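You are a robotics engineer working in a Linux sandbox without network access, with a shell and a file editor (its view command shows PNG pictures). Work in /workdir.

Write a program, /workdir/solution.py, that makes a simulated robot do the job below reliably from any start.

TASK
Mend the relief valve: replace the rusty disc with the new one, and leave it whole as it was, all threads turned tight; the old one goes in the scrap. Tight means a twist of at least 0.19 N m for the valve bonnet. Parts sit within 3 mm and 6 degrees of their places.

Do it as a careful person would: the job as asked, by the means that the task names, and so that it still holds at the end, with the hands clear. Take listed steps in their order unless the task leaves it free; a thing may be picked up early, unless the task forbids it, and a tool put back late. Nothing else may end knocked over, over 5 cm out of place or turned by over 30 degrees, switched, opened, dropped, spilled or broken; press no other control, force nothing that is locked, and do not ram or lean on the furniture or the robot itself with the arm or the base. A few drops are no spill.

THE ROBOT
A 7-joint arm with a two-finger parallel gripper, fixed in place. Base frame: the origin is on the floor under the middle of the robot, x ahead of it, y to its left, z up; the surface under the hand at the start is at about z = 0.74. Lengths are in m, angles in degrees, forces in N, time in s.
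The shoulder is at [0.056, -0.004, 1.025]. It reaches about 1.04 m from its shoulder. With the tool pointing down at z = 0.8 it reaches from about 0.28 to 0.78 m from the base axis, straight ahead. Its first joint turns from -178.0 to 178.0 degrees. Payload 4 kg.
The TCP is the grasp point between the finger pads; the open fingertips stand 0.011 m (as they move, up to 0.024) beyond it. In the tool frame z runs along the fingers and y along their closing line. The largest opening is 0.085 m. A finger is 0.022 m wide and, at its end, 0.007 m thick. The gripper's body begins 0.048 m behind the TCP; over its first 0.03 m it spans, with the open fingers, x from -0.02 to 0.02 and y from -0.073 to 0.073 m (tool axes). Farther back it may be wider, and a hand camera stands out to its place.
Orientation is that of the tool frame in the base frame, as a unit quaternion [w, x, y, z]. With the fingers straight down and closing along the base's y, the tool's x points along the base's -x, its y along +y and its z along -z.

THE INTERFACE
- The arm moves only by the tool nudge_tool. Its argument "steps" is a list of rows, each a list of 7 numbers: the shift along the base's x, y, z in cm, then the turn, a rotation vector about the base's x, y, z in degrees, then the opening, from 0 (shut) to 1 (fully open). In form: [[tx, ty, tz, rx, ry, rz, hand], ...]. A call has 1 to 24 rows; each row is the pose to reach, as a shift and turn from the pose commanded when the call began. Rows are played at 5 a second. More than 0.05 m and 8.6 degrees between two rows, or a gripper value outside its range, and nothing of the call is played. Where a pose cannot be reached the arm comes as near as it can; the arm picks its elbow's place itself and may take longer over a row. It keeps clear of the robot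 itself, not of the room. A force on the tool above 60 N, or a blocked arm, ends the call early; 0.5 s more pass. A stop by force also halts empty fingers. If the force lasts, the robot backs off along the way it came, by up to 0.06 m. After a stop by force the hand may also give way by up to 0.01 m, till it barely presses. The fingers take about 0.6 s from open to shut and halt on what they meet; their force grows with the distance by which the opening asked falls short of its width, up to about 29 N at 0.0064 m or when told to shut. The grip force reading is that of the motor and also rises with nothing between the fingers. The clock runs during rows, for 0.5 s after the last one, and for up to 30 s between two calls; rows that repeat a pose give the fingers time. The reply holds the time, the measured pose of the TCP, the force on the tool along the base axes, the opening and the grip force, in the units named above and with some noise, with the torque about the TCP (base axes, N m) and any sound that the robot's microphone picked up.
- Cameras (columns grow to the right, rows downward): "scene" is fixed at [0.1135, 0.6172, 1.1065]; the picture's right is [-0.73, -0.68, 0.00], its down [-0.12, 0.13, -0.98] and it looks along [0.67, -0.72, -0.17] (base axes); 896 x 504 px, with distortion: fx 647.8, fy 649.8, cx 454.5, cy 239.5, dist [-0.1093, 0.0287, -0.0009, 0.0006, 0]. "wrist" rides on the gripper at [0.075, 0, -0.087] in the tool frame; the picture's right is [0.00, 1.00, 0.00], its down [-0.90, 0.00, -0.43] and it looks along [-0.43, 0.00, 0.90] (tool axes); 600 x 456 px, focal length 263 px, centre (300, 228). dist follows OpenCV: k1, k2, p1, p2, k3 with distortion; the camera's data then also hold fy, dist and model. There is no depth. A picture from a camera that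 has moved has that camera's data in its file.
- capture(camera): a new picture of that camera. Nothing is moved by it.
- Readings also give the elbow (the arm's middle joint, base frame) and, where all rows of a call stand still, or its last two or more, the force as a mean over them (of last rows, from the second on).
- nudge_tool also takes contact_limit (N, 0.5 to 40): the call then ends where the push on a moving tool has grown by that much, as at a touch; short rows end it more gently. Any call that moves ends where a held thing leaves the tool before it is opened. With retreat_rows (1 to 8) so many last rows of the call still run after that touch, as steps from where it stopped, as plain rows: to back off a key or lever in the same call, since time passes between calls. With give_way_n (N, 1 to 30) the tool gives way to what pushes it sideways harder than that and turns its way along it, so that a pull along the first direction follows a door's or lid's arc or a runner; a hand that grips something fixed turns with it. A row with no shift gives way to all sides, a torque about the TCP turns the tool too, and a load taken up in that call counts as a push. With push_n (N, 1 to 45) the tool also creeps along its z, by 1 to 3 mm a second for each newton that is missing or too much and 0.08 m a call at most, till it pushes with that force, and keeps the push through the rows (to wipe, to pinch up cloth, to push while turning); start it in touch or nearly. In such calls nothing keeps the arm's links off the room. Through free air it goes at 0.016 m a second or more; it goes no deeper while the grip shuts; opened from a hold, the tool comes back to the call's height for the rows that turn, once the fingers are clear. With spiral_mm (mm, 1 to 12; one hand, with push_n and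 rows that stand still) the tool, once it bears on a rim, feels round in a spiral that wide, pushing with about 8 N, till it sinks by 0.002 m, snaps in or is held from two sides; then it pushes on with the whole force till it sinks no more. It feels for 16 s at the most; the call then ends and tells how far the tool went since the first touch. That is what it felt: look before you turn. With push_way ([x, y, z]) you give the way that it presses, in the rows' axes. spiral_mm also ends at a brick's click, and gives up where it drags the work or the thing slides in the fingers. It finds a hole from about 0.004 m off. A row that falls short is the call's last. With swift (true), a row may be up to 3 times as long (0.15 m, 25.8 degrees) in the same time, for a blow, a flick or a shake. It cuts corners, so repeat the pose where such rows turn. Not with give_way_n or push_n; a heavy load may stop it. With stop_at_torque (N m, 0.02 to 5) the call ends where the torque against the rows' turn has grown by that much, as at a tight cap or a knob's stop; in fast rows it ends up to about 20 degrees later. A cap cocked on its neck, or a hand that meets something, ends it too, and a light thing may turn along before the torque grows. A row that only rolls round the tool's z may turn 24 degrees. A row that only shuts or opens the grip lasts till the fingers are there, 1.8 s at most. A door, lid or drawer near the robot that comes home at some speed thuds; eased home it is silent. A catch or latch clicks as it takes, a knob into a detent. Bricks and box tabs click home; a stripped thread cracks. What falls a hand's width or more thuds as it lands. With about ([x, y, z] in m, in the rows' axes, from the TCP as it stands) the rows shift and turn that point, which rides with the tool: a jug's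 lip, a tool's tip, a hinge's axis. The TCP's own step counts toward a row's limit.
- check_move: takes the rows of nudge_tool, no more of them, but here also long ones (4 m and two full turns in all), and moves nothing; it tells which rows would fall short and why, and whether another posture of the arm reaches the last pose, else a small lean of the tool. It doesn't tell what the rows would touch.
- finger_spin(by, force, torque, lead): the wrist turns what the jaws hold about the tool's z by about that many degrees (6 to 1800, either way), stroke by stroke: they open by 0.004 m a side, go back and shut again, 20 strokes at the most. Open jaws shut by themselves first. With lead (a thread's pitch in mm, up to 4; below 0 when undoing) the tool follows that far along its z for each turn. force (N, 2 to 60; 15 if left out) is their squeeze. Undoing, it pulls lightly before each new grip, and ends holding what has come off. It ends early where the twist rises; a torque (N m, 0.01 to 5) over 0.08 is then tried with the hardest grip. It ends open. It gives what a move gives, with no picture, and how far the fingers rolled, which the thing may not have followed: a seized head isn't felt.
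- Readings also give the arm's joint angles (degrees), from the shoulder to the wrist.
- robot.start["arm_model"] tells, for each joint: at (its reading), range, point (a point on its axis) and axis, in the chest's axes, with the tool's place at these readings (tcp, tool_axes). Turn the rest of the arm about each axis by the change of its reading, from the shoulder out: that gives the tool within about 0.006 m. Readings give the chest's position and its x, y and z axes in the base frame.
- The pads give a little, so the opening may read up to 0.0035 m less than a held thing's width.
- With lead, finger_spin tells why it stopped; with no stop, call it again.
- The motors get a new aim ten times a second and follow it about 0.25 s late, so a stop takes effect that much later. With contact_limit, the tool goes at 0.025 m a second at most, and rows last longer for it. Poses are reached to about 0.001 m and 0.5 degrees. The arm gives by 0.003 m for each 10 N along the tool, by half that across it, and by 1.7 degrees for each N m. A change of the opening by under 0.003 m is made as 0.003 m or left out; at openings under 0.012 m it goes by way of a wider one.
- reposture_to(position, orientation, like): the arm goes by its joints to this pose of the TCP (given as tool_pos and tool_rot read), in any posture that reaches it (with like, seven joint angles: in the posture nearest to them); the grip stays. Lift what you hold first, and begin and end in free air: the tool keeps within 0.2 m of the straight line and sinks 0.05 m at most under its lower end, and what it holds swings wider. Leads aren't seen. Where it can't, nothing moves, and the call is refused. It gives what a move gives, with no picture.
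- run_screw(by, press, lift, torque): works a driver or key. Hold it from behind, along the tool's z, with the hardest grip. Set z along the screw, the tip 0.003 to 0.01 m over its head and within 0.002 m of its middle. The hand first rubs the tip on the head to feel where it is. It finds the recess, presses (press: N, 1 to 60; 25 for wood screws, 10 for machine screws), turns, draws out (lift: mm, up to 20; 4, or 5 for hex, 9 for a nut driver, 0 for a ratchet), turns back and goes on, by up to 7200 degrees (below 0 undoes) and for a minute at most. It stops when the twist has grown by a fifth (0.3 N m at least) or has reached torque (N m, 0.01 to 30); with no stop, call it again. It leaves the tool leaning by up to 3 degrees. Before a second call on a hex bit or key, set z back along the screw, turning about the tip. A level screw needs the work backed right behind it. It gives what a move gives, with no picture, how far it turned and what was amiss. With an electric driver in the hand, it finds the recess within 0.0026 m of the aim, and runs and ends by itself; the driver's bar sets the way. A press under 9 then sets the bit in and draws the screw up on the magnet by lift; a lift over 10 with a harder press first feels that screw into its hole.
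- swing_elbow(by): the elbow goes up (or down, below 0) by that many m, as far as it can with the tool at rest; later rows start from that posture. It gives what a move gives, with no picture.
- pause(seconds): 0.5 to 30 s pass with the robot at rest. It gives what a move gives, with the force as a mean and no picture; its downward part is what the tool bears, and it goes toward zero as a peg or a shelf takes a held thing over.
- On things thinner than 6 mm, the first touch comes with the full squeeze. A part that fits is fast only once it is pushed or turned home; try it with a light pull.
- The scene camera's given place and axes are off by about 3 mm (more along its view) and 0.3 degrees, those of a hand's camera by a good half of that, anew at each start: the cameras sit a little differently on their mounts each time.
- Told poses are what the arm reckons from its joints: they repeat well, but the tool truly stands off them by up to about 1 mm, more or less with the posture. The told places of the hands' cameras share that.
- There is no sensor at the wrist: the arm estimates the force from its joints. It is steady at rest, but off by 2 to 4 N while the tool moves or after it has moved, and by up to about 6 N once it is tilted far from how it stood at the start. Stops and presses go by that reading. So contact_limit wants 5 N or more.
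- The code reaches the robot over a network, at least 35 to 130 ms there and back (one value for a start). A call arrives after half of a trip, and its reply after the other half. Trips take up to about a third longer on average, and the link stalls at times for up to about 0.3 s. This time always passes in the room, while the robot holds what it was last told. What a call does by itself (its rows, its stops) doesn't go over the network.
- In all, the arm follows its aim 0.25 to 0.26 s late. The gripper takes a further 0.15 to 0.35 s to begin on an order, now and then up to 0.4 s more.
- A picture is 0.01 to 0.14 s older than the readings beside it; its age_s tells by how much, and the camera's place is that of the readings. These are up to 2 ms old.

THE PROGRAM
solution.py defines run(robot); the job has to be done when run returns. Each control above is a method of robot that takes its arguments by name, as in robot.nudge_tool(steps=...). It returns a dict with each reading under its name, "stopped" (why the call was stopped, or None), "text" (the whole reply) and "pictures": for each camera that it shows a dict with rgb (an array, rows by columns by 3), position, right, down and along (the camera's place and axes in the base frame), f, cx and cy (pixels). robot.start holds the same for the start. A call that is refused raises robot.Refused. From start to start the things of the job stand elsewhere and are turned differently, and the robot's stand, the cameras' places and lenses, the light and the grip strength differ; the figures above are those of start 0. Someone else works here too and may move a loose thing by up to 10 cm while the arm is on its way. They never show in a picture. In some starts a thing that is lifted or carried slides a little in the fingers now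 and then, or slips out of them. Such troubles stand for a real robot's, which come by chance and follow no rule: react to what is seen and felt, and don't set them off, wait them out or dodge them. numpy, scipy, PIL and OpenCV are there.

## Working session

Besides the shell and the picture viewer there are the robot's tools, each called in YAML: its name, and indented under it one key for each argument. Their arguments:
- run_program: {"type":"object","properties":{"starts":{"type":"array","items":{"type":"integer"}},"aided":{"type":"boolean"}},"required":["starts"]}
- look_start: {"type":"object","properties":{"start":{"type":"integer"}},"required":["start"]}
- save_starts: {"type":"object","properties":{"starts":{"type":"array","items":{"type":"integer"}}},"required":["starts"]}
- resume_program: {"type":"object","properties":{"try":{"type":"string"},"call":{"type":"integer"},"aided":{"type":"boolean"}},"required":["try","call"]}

Start 0 reads:
clock: 0.0
tool_pos: [0.3432, -0.2852, 1.1109]
tool_rot: [0.0, 0.0, 1.0, 0.0]
contact_force: [0.0, 0.0, 0.0]
moment: [0.0, 0.0, 0.0]
grip_width: 0.0851
grip_force: 0.0
joint angles: [-42.9, 12.0, 3.2, 80.9, -0.7, 87.1, -133.9]
elbow: [0.1211, -0.064, 1.4361]
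chest position: [-0.0001, -0.0001, 1.0247]
chest axes: [[1.0, 0.0, 0.0], [0.0, 1.0, 0.0], [0.0, 0.0, 1.0]]
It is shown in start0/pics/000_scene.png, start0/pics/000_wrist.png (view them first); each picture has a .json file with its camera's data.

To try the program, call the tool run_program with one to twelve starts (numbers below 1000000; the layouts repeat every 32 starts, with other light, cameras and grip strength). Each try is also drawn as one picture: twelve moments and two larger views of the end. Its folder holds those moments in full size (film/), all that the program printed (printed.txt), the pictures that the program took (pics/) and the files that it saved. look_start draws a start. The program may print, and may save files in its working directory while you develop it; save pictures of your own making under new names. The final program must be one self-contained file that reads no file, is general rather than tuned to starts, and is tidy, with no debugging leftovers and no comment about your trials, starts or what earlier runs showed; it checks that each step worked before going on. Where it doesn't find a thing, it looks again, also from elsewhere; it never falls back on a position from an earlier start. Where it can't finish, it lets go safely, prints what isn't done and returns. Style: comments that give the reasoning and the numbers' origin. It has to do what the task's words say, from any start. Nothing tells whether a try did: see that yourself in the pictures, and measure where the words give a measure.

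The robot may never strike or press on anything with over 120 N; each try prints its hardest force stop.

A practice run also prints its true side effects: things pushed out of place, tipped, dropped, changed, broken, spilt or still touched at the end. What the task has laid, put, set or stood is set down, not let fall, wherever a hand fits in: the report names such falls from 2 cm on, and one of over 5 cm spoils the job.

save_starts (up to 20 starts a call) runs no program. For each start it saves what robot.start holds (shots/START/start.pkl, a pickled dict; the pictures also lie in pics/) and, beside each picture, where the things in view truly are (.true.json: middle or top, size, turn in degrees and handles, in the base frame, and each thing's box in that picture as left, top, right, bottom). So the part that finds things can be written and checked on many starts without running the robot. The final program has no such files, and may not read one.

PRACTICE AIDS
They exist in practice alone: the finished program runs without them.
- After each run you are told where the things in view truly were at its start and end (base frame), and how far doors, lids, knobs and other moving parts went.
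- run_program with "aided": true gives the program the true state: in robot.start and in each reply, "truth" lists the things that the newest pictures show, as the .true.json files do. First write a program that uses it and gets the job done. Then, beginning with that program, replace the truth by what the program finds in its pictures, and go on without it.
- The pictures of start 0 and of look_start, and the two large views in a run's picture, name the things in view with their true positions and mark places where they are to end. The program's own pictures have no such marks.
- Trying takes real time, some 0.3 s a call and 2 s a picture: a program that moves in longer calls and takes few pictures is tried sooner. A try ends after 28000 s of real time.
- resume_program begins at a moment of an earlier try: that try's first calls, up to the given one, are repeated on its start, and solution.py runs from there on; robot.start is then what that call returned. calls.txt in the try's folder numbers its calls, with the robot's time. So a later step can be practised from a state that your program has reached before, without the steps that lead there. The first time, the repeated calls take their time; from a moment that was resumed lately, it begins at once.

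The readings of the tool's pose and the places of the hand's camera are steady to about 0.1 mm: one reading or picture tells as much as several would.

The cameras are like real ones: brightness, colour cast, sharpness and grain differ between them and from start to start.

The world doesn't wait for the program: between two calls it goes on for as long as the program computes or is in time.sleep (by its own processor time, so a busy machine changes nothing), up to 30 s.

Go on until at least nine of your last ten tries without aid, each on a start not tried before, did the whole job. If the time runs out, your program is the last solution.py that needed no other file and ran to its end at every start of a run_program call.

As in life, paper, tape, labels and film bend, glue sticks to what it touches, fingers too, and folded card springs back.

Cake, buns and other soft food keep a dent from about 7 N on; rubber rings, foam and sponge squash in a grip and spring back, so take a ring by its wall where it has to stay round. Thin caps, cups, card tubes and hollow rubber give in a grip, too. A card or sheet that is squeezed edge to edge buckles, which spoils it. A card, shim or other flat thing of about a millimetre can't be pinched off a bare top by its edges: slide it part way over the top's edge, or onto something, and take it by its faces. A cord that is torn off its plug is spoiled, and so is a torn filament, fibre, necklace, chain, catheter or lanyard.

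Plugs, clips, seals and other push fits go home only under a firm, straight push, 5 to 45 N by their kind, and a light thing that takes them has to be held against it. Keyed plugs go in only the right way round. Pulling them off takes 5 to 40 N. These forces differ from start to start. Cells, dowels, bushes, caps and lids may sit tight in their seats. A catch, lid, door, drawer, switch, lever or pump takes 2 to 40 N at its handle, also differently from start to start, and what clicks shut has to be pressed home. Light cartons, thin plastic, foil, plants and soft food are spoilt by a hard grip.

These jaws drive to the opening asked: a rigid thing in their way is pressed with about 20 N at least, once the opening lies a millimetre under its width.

```bash
cd /workdir; ls -laR . | head -50; cat start0/pics/*.json; nproc; free -g; python3 -V; pip list 2>/dev/null
```

```text
.:
total 16
drwxr-xr-x  4 agent agent 4096 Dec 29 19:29 .
drwxr-xr-x 22 root  root  4096 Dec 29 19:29 ..
drwxr-xr-x  2 agent agent 4096 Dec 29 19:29 pics
drwxr-xr-x  3 agent agent 4096 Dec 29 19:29 start0

./pics:
total 8
drwxr-xr-x 2 agent agent 4096 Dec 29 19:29 .
drwxr-xr-x 4 agent agent 4096 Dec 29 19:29 ..

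./start0:
total 12
drwxr-xr-x 3 agent agent 4096 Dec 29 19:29 .
drwxr-xr-x 4 agent agent 4096 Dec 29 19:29 ..
drwxr-xr-x 2 agent agent 4096 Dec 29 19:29 pics

./start0/pics:
total 952
drwxr-xr-x 2 agent agent   4096 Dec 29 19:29 .
drwxr-xr-x 3 agent agent   4096 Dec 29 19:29 ..
-rw-r--r-- 1 agent agent    276 Jan  1  1970 000_scene.json
-rw-r--r-- 1 agent agent 662751 Jan  1  1970 000_scene.png
-rw-r--r-- 1 agent agent    195 Jan  1  1970 000_wrist.json
-rw-r--r-- 1 agent agent 293722 Jan  1  1970 000_wrist.png
{"position": [0.1135, 0.6172, 1.1065], "right": [-0.729, -0.6845, 0.0], "down": [-0.119, 0.1268, -0.9848], "along": [0.6741, -0.7179, -0.1739], "f": 647.8, "cx": 454.5, "cy": 239.5, "fy": 649.8, "dist": [-0.1093, 0.0287, -0.0009, 0.0006, 0], "model": "radial", "age_s": 0.105}{"position": [0.2689, -0.2852, 1.1991], "right": [-0.0013, 1.0, 0.001], "down": [0.9026, 0.0008, 0.4304], "along": [0.4304, 0.0015, -0.9026], "f": 262.7, "cx": 300.0, "cy": 228.0, "age_s": 0.105}2
               total        used        free      shared  buff/cache   available
Mem:               3           0           3           0           0           3
Swap:              0           0           0
Python 3.13.15
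```

View /workdir/start0/pics/000_scene.png

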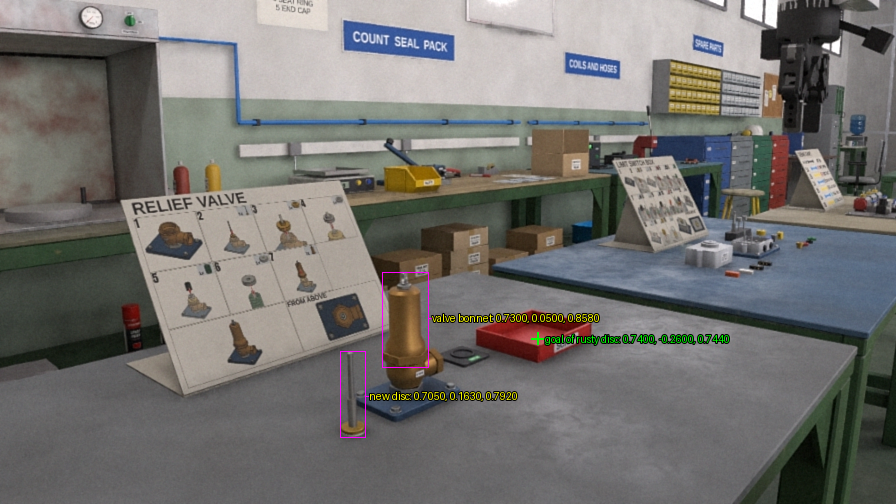

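View /workdir/start0/pics/000_wrist.png

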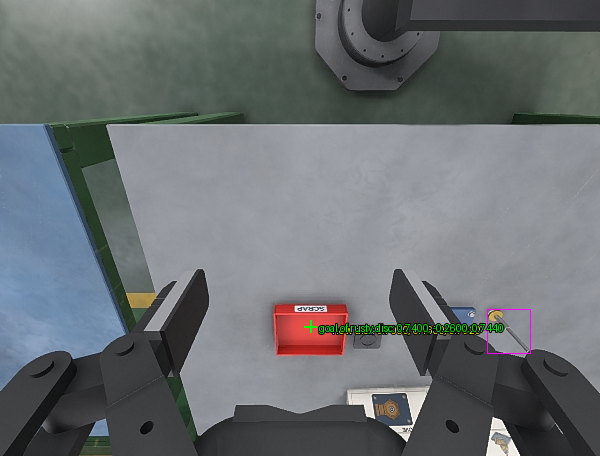

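```bash
cd /workdir; python3 -c "
from PIL import Image
im=Image.open('start0/pics/000_scene.png')
im.crop((110,170,410,400)).resize((1500,1150),Image.LANCZOS).save('/tmp/a.png')
im.crop((320,250,620,450)).resize((1500,1000),Image.LANCZOS).save('/tmp/b.png')
"; python3 -c "
import numpy,scipy,cv2,PIL;print(numpy.__version__,scipy.__version__,cv2.__version__,PIL.__version__)"
```

```text
2.3.5 1.16.1 4.12.0 12.3.0
```

View /tmp/a.png

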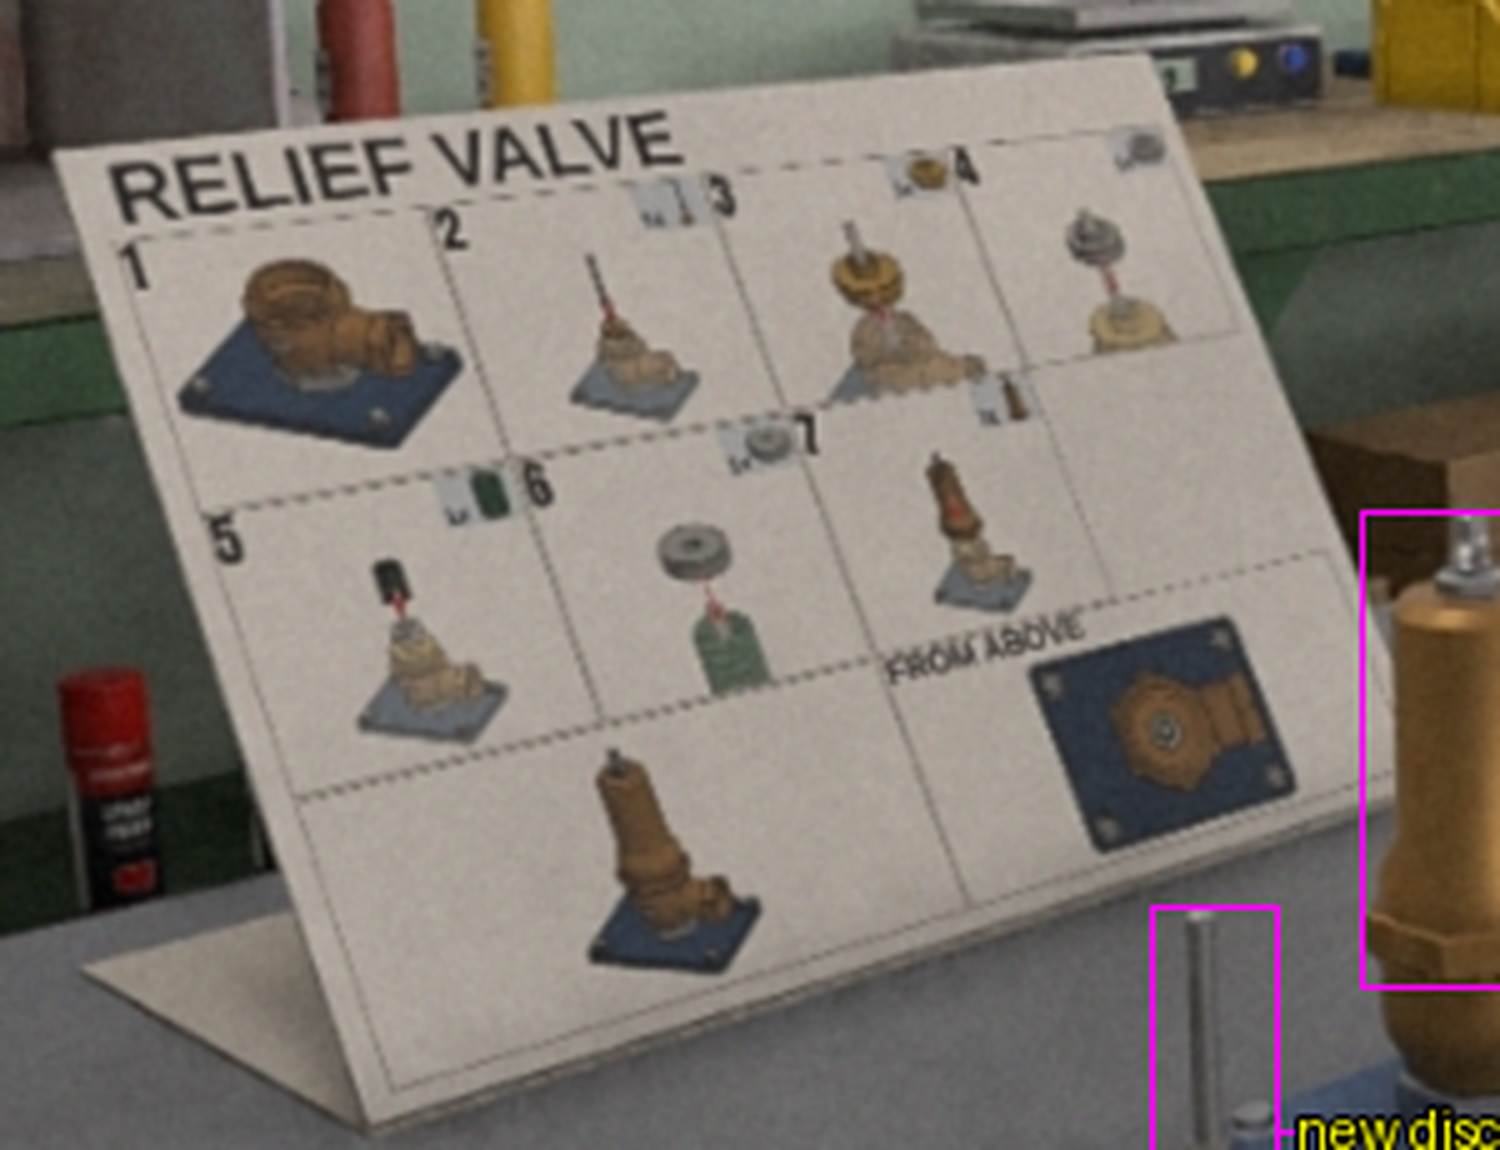

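View /tmp/b.png

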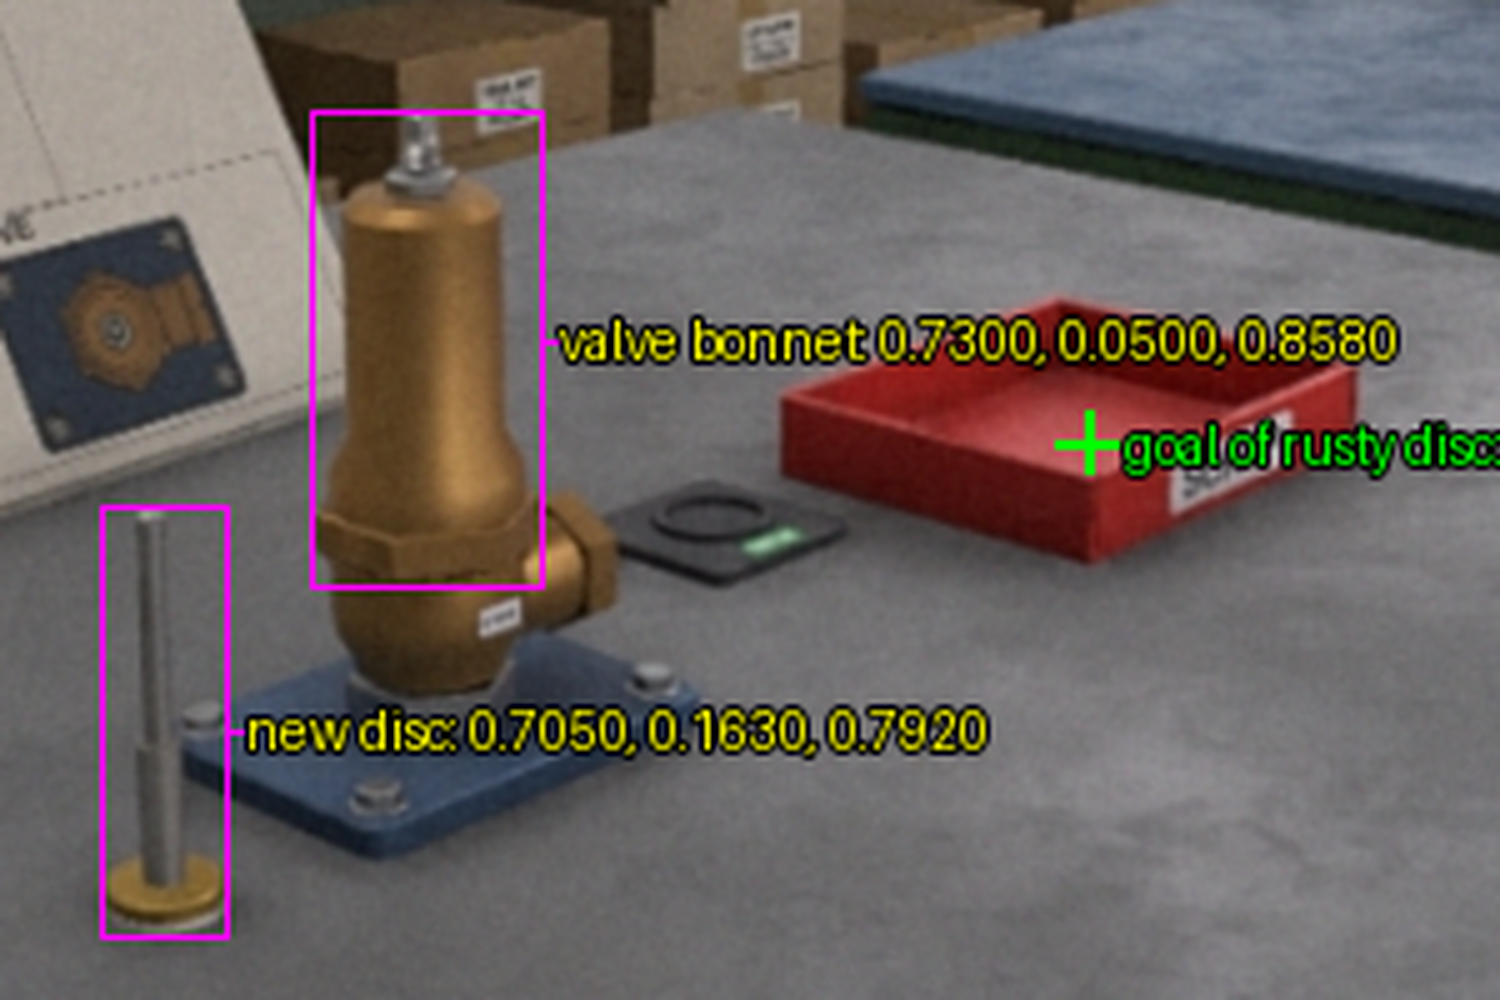

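save_starts:
  starts: [0,1,2,3,4,5,6,7,8,9,10,11,12,13,14,15]

```text
shots/0: start.pkl, pics/000_scene.true.json, pics/000_wrist.true.json
shots/1: start.pkl, pics/000_scene.true.json, pics/000_wrist.true.json
shots/2: start.pkl, pics/000_scene.true.json, pics/000_wrist.true.json
shots/3: start.pkl, pics/000_scene.true.json, pics/000_wrist.true.json
shots/4: start.pkl, pics/000_scene.true.json, pics/000_wrist.true.json
shots/5: start.pkl, pics/000_scene.true.json, pics/000_wrist.true.json
shots/6: start.pkl, pics/000_scene.true.json, pics/000_wrist.true.json
shots/7: start.pkl, pics/000_scene.true.json, pics/000_wrist.true.json
shots/8: start.pkl, pics/000_scene.true.json, pics/000_wrist.true.json
shots/9: start.pkl, pics/000_scene.true.json, pics/000_wrist.true.json
shots/10: start.pkl, pics/000_scene.true.json, pics/000_wrist.true.json
shots/11: start.pkl, pics/000_scene.true.json, pics/000_wrist.true.json
shots/12: start.pkl, pics/000_scene.true.json, pics/000_wrist.true.json
shots/13: start.pkl, pics/000_scene.true.json, pics/000_wrist.true.json
shots/14: start.pkl, pics/000_scene.true.json, pics/000_wrist.true.json
shots/15: start.pkl, pics/000_scene.true.json, pics/000_wrist.true.json
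```

```bash
cd /workdir; cat shots/0/pics/*.true.json; ls shots/0/pics; python3 -c "
import pickle,json
d=pickle.load(open('shots/0/start.pkl','rb'))
for k,v in d.items():
    if k!='pictures': print(k,v)
for k,v in d['pictures'].items(): print(k,{a:b for a,b in v.items() if a!='rgb'})
for i in range(16):
    d=pickle.load(open(f'shots/{i}/start.pkl','rb'))
    print(i,d['tool_pos'],d['tool_rot'],d['pictures']['scene']['position'], d['chest_position'] if 'chest_position' in d else None)
    print('  ',open(f'shots/{i}/pics/000_scene.true.json').read()[:900].replace('\n',''))
"
python3 -c "
from PIL import Image
W=Image.new('RGB',(896*2,504*4))
for i in range(8):
    W.paste(Image.open(f'shots/{i}/pics/000_scene.png'),((i%2)*896,(i//2)*504))
W.save('/tmp/a.png')
W=Image.new('RGB',(600*4,456*4))
for i in range(16):
    W.paste(Image.open(f'shots/{i}/pics/000_wrist.png'),((i%4)*600,(i//4)*456))
W.save('/tmp/b.png')
"
```

```text
{"time_s": 0.0, "things": [{"name": "new disc", "centre": [0.705, 0.163, 0.792], "size": [0.029, 0.029, 0.103], "yaw": 19.0, "tilt": 0, "foot_top_z": [0.74, 0.843], "box": [340, 351, 365, 437]}, {"name": "valve bonnet", "centre": [0.73, 0.05, 0.858], "size": [0.054, 0.062, 0.119], "yaw": -90.0, "tilt": 0, "foot_top_z": [0.798, 0.917], "box": [382, 272, 428, 367]}, {"name": "scrap", "top": [0.74, -0.26, 0.744], "size": [0.148, 0.118], "yaw": -90.0}]}{"time_s": 0.0, "things": [{"name": "new disc", "centre": [0.705, 0.163, 0.792], "size": [0.029, 0.029, 0.103], "yaw": 19.0, "tilt": 0, "foot_top_z": [0.74, 0.843], "box": [487, 309, 530, 353]}, {"name": "valve bonnet", "centre": [0.73, 0.05, 0.858], "size": [0.054, 0.062, 0.119], "yaw": -90.0, "tilt": 0, "foot_top_z": [0.798, 0.917]}, {"name": "scrap", "top": [0.74, -0.26, 0.744], "size": [0.148, 0.118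], "yaw": -90.0}]}000_scene.json
000_scene.png
000_scene.true.json
000_wrist.json
000_wrist.png
000_wrist.true.json
stopped None
text clock: 0.0
tool_pos: [0.3432, -0.2852, 1.1109]
tool_rot: [0.0, 0.0, 1.0, 0.0]
contact_force: [0.0, 0.0, 0.0]
moment: [0.0, 0.0, 0.0]
grip_width: 0.0851
grip_force: 0.0
joint angles: [-42.9, 12.0, 3.2, 80.9, -0.7, 87.1, -133.9]
elbow: [0.1211, -0.064, 1.4361]
chest position: [-0.0001, -0.0001, 1.0247]
chest axes: [[1.0, 0.0, 0.0], [0.0, 1.0, 0.0], [0.0, 0.0, 1.0]]
clock 0.0
tool_pos [0.3432, -0.2852, 1.1109]
tool_rot [0.0, 0.0, 1.0, 0.0]
contact_force [0.0, 0.0, 0.0]
moment [0.0, 0.0, 0.0]
grip_width 0.0851
grip_force 0.0
joint angles [-42.9, 12.0, 3.2, 80.9, -0.7, 87.1, -133.9]
elbow [0.1211, -0.064, 1.4361]
chest position [-0.0001, -0.0001, 1.0247]
chest axes [[1.0, 0.0, 0.0], [0.0, 1.0, 0.0], [0.0, 0.0, 1.0]]
arm_model {'at': [-42.91, 11.99, 3.24, 80.91, -0.67, 87.13, -133.88], 'range': [[-175.0, 175.0], [-126.0, 126.0], [-175.0, 175.0], [2.0, 145.0], [-175.0, 175.0], [-117.0, 117.0], [-175.0, 175.0]], 'point': [[0.06, 0.0, -0.1284], [0.0563, -0.0039, 0.0], [0.084, -0.0384, 0.2058], [0.1206, -0.0637, 0.4115], [0.2695, -0.2093, 0.4009], [0.343, -0.2854, 0.3956], [0.3431, -0.2853, 0.2282]], 'axis': [[0.0, 0.0, 1.0], [0.6808, 0.7325, 0.0], [-0.1522, 0.1414, -0.9782], [0.7202, 0.6937, -0.0117], [-0.6924, 0.7197, 0.0503], [0.7207, 0.6933, 0.0], [0.0002, -0.0002, 1.0]], 'slides': [False, False, False, False, False, False, False], 'tcp': [0.3431, -0.2852, 0.0861], 'tool_axes': [[-1.0, -0.0002, 0.0002], [-0.0002, 1.0, 0.0002], [-0.0002, 0.0002, -1.0]]}
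scene {'position': array([0.1135, 0.6172, 1.1065]), 'right': array([-0.729 , -0.6845,  0.    ]), 'down': array([-0.119 ,  0.1268, -0.9848]), 'along': array([ 0.6741, -0.7179, -0.1739]), 'f': 647.8, 'cx': 454.5, 'cy': 239.5, 'fy': 649.8, 'dist': array([-0.1093,  0.0287, -0.0009,  0.0006,  0.    ]), 'model': 'radial', 'age_s': 0.105}
wrist {'position': array([ 0.2689, -0.2852,  1.1991]), 'right': array([-0.0013,  1.    ,  0.001 ]), 'down': array([9.026e-01, 8.000e-04, 4.304e-01]), 'along': array([ 0.4304,  0.0015, -0.9026]), 'f': 262.7, 'cx': 300.0, 'cy': 228.0, 'age_s': 0.105}
0 [0.3432, -0.2852, 1.1109] [0.0, 0.0, 1.0, 0.0] [0.1135 0.6172 1.1065] None
   {"time_s": 0.0, "things": [{"name": "new disc", "centre": [0.705, 0.163, 0.792], "size": [0.029, 0.029, 0.103], "yaw": 19.0, "tilt": 0, "foot_top_z": [0.74, 0.843], "box": [340, 351, 365, 437]}, {"name": "valve bonnet", "centre": [0.73, 0.05, 0.858], "size": [0.054, 0.062, 0.119], "yaw": -90.0, "tilt": 0, "foot_top_z": [0.798, 0.917], "box": [382, 272, 428, 367]}, {"name": "scrap", "top": [0.74, -0.26, 0.744], "size": [0.148, 0.118], "yaw": -90.0}]}
1 [0.4281, -0.169, 1.0575] [0.0, -0.001, 1.0, -0.003] [ 1.1139 -0.5706  1.2503] None
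   {"time_s": 0.0, "things": [{"name": "new disc", "centre": [0.6, 0.112, 0.792], "size": [0.029, 0.029, 0.103], "yaw": -165.0, "tilt": 0, "foot_top_z": [0.74, 0.843], "box": [423, 286, 443, 352]}, {"name": "valve bonnet", "centre": [0.72, 0.05, 0.858], "size": [0.054, 0.062, 0.119], "yaw": 90.0, "tilt": 0, "foot_top_z": [0.798, 0.917], "box": [457, 272, 500, 368]}, {"name": "scrap", "top": [0.71, 0.36, 0.744], "size": [0.148, 0.118], "yaw": 90.0}, {"name": "relief valve leaflet", "centre": [0.392, -0.044, 0.873], "size": [0.42, 0.193, 0.265], "yaw": 91.0, "tilt": 0, "foot_top_z": [0.74, 1.005], "box": [72, 146, 398, 452]}]}
2 [0.4876, 0.2397, 1.0601] [0.0, 0.0, 1.0, 0.0] [ 1.4571 -0.968   1.3404] None
   {"time_s": 0.0, "things": [{"name": "new disc", "centre": [0.542, 0.095, 0.792], "size": [0.029, 0.029, 0.103], "yaw": 53.0, "tilt": 0, "foot_top_z": [0.74, 0.843], "box": [457, 254, 466, 298]}, {"name": "valve bonnet", "centre": [0.72, -0.15, 0.858], "size": [0.054, 0.062, 0.119], "yaw": 90.0, "tilt": 0, "foot_top_z": [0.798, 0.917], "box": [430, 271, 462, 339]}, {"name": "scrap", "top": [0.71, 0.16, 0.744], "size": [0.148, 0.118], "yaw": 90.0}, {"name": "scrap tray", "centre": [0.71, 0.16, 0.755], "size": [0.16, 0.13, 0.03], "yaw": 90.0, "tilt": 0, "foot_top_z": [0.74, 0.77], "box": [491, 277, 579, 327]}]}
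3 [0.4547, 0.069, 1.0402] [0.001, 0.001, 1.0, -0.002] [0.4586 0.7712 1.2481] None
   {"time_s": 0.0, "things": [{"name": "new disc", "centre": [0.555, -0.034, 0.792], "size": [0.029, 0.029, 0.103], "yaw": -3.0, "tilt": 0, "foot_top_z": [0.74, 0.843], "box": [508, 293, 529, 363]}, {"name": "valve bonnet", "centre": [0.68, 0.05, 0.858], "size": [0.054, 0.062, 0.119], "yaw": -90.0, "tilt": 0, "foot_top_z": [0.798, 0.917], "box": [396, 258, 441, 353]}, {"name": "scrap", "top": [0.69, -0.26, 0.744], "size": [0.148, 0.118], "yaw": -90.0}]}
4 [0.3045, 0.2945, 1.0456] [0.0, 0.0, 1.0, 0.0] [0.1565 0.8276 1.2496] None
   {"time_s": 0.0, "things": [{"name": "new disc", "centre": [0.62, 0.295, 0.792], "size": [0.029, 0.029, 0.103], "yaw": -122.0, "tilt": 0, "foot_top_z": [0.74, 0.843], "box": [408, 350, 431, 425]}, {"name": "valve bonnet", "centre": [0.68, 0.2, 0.858], "size": [0.054, 0.062, 0.119], "yaw": -90.0, "tilt": 0, "foot_top_z": [0.798, 0.917], "box": [409, 260, 450, 349]}, {"name": "scrap", "top": [0.69, -0.11, 0.744], "size": [0.148, 0.118], "yaw": -90.0}]}
5 [0.4598, -0.2898, 1.0701] [0.0, 0.0, 1.0, 0.0] [0.0938 0.6684 1.0712] None
   {"time_s": 0.0, "things": [{"name": "new disc", "centre": [0.555, 0.1, 0.792], "size": [0.029, 0.029, 0.103], "yaw": 174.0, "tilt": 0, "foot_top_z": [0.74, 0.843], "box": [459, 352, 484, 442]}, {"name": "valve bonnet", "centre": [0.68, 0.1, 0.858], "size": [0.054, 0.062, 0.119], "yaw": -90.0, "tilt": 0, "foot_top_z": [0.798, 0.917], "box": [373, 276, 420, 375]}, {"name": "scrap", "top": [0.69, -0.21, 0.744], "size": [0.148, 0.118], "yaw": -90.0}, {"name": "scrap tray", "centre": [0.69, -0.21, 0.755], "size": [0.16, 0.13, 0.03], "yaw": -90.0, "tilt": 0, "foot_top_z": [0.74, 0.77], "box": [466, 321, 584, 375]}]}
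6 [0.4884, -0.0202, 1.0611] [0.001, 0.0, 1.0, 0.0] [0.5504 1.2097 1.2787] None
   {"time_s": 0.0, "things": [{"name": "new disc", "centre": [0.724, -0.001, 0.792], "size": [0.029, 0.029, 0.103], "yaw": -168.0, "tilt": 0, "foot_top_z": [0.74, 0.843], "box": [441, 261, 451, 311]}, {"name": "valve bonnet", "centre": [0.68, 0.1, 0.858], "size": [0.054, 0.062, 0.119], "yaw": -90.0, "tilt": 0, "foot_top_z": [0.798, 0.917], "box": [447, 241, 481, 309]}, {"name": "scrap tray", "centre": [0.69, -0.21, 0.755], "size": [0.16, 0.13, 0.03], "yaw": -90.0, "tilt": 0, "foot_top_z": [0.74, 0.77], "box": [443, 249, 505, 287]}]}
7 [0.3508, 0.1361, 1.1483] [0.0, 0.0, 1.0, 0.0] [0.0629 0.5244 1.2452] None
   {"time_s": 0.0, "things": [{"name": "new disc", "centre": [0.609, 0.027, 0.792], "size": [0.029, 0.029, 0.103], "yaw": 169.0, "tilt": 0, "foot_top_z": [0.74, 0.843], "box": [438, 327, 461, 402]}, {"name": "valve bonnet", "centre": [0.68, 0.1, 0.858], "size": [0.054, 0.062, 0.119], "yaw": -90.0, "tilt": 0, "foot_top_z": [0.798, 0.917], "box": [348, 273, 396, 368]}, {"name": "scrap", "top": [0.69, -0.21, 0.744], "size": [0.148, 0.118], "yaw": -90.0}]}
8 [0.4543, 0.072, 1.0964] [0.0, 0.0, 1.0, 0.0] [0.5593 1.0329 1.1777] None
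   {"time_s": 0.0, "things": [{"name": "new disc", "centre": [0.64, 0.124, 0.792], "size": [0.029, 0.029, 0.103], "yaw": 75.0, "tilt": 0, "foot_top_z": [0.74, 0.843], "box": [489, 261, 508, 327]}, {"name": "valve bonnet", "centre": [0.68, 0.25, 0.858], "size": [0.054, 0.062, 0.119], "yaw": -90.0, "tilt": 0, "foot_top_z": [0.798, 0.917], "box": [438, 239, 483, 332]}, {"name": "scrap", "top": [0.69, -0.06, 0.744], "size": [0.148, 0.118], "yaw": -90.0}, {"name": "scrap tray", "centre": [0.69, -0.06, 0.755], "size": [0.16, 0.13, 0.03], "yaw": -90.0, "tilt": 0, "foot_top_z": [0.74, 0.77], "box": [439, 249, 519, 297]}]}
9 [0.3082, 0.3415, 1.0974] [0.0, 0.0, 1.0, 0.001] [ 0.0293 -0.6296  1.2173] None
   {"time_s": 0.0, "things": [{"name": "new disc", "centre": [0.817, 0.036, 0.792], "size": [0.029, 0.029, 0.103], "yaw": 40.0, "tilt": 0, "foot_top_z": [0.74, 0.843], "box": [574, 250, 592, 311]}, {"name": "valve bonnet", "centre": [0.73, 0.1, 0.858], "size": [0.054, 0.062, 0.119], "yaw": -90.0, "tilt": 0, "foot_top_z": [0.798, 0.917], "box": [503, 207, 540, 283]}, {"name": "scrap", "top": [0.74, -0.21, 0.744], "size": [0.148, 0.118], "yaw": -90.0}]}
10 [0.4546, 0.0039, 1.0578] [0.001, 0.001, 1.0, 0.0] [0.1038 0.45   1.1915] None
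   {"time_s": 0.0, "things": [{"name": "new disc", "centre": [0.557, -0.025, 0.792], "size": [0.029, 0.029, 0.103], "yaw": -142.0, "tilt": 0, "foot_top_z": [0.74, 0.843], "box": [441, 353, 466, 438]}, {"name": "valve bonnet", "centre": [0.68, 0.05, 0.858], "size": [0.054, 0.062, 0.119], "yaw": -90.0, "tilt": 0, "foot_top_z": [0.798, 0.917], "box": [311, 282, 363, 388]}, {"name": "scrap", "top": [0.69, -0.26, 0.744], "size": [0.148, 0.118], "yaw": -90.0}]}
11 [0.3683, 0.2757, 1.1379] [0.0, 0.001, 1.0, 0.0] [0.6535 1.3042 1.4056] None
   {"time_s": 0.0, "things": [{"name": "new disc", "centre": [0.707, 0.019, 0.792], "size": [0.029, 0.029, 0.103], "yaw": -138.0, "tilt": 0, "foot_top_z": [0.74, 0.843], "box": [431, 233, 441, 279]}, {"name": "valve bonnet", "centre": [0.73, 0.15, 0.858], "size": [0.054, 0.062, 0.119], "yaw": -90.0, "tilt": 0, "foot_top_z": [0.798, 0.917], "box": [404, 225, 436, 287]}, {"name": "scrap", "top": [0.74, -0.16, 0.744], "size": [0.148, 0.118], "yaw": -90.0}]}
12 [0.4564, 0.0601, 1.0446] [0.001, 0.001, 1.0, -0.001] [0.271  0.8326 1.1202] None
   {"time_s": 0.0, "things": [{"name": "new disc", "centre": [0.618, 0.008, 0.792], "size": [0.029, 0.029, 0.103], "yaw": 86.0, "tilt": 0, "foot_top_z": [0.74, 0.843], "box": [506, 303, 527, 374]}, {"name": "valve bonnet", "centre": [0.68, 0.15, 0.858], "size": [0.054, 0.062, 0.119], "yaw": -90.0, "tilt": 0, "foot_top_z": [0.798, 0.917], "box": [409, 268, 452, 367]}, {"name": "scrap tray", "centre": [0.69, -0.16, 0.755], "size": [0.16, 0.13, 0.03], "yaw": -90.0, "tilt": 0, "foot_top_z": [0.74, 0.77], "box": [463, 295, 568, 350]}]}
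13 [0.4261, 0.0562, 1.075] [0.001, 0.0, 1.0, 0.0] [-0.0269  0.5354  1.0686] None
   {"time_s": 0.0, "things": [{"name": "new disc", "centre": [0.592, 0.185, 0.792], "size": [0.029, 0.029, 0.103], "yaw": -29.0, "tilt": 0, "foot_top_z": [0.74, 0.843], "box": [342, 352, 369, 444]}, {"name": "valve bonnet", "centre": [0.68, 0.1, 0.858], "size": [0.054, 0.062, 0.119], "yaw": -90.0, "tilt": 0, "foot_top_z": [0.798, 0.917], "box": [354, 267, 402, 364]}, {"name": "scrap", "top": [0.69, -0.21, 0.744], "size": [0.148, 0.118], "yaw": -90.0}]}
14 [0.4093, -0.1271, 1.1148] [-0.001, -0.001, 1.0, 0.0] [0.334  0.83   1.2026] None
   {"time_s": 0.0, "things": [{"name": "new disc", "centre": [0.53, 0.047, 0.792], "size": [0.029, 0.029, 0.103], "yaw": -20.0, "tilt": 0, "foot_top_z": [0.74, 0.843], "box": [511, 316, 533, 390]}, {"name": "valve bonnet", "centre": [0.68, 0.05, 0.858], "size": [0.054, 0.062, 0.119], "yaw": -90.0, "tilt": 0, "foot_top_z": [0.798, 0.917], "box": [402, 253, 442, 341]}, {"name": "scrap", "top": [0.69, -0.26, 0.744], "size": [0.148, 0.118], "yaw": -90.0}]}
15 [0.4595, -0.0053, 1.1152] [0.0, -0.001, 1.0, 0.0] [0.4151 0.8804 1.184 ] None
   {"time_s": 0.0, "things": [{"name": "new disc", "centre": [0.783, 0.108, 0.792], "size": [0.029, 0.029, 0.103], "yaw": 40.0, "tilt": 0, "foot_top_z": [0.74, 0.843], "box": [395, 286, 416, 356]}, {"name": "valve bonnet", "centre": [0.68, 0.2, 0.858], "size": [0.054, 0.062, 0.119], "yaw": -90.0, "tilt": 0, "foot_top_z": [0.798, 0.917], "box": [425, 266, 471, 367]}, {"name": "scrap", "top": [0.69, -0.11, 0.744], "size": [0.148, 0.118], "yaw": -90.0}, {"name": "scrap tray", "centre": [0.69, -0.11, 0.755], "size": [0.16, 0.13, 0.03], "yaw": -90.0, "tilt": 0, "foot_top_z": [0.74, 0.77], "box": [465, 269, 556, 330]}]}
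```

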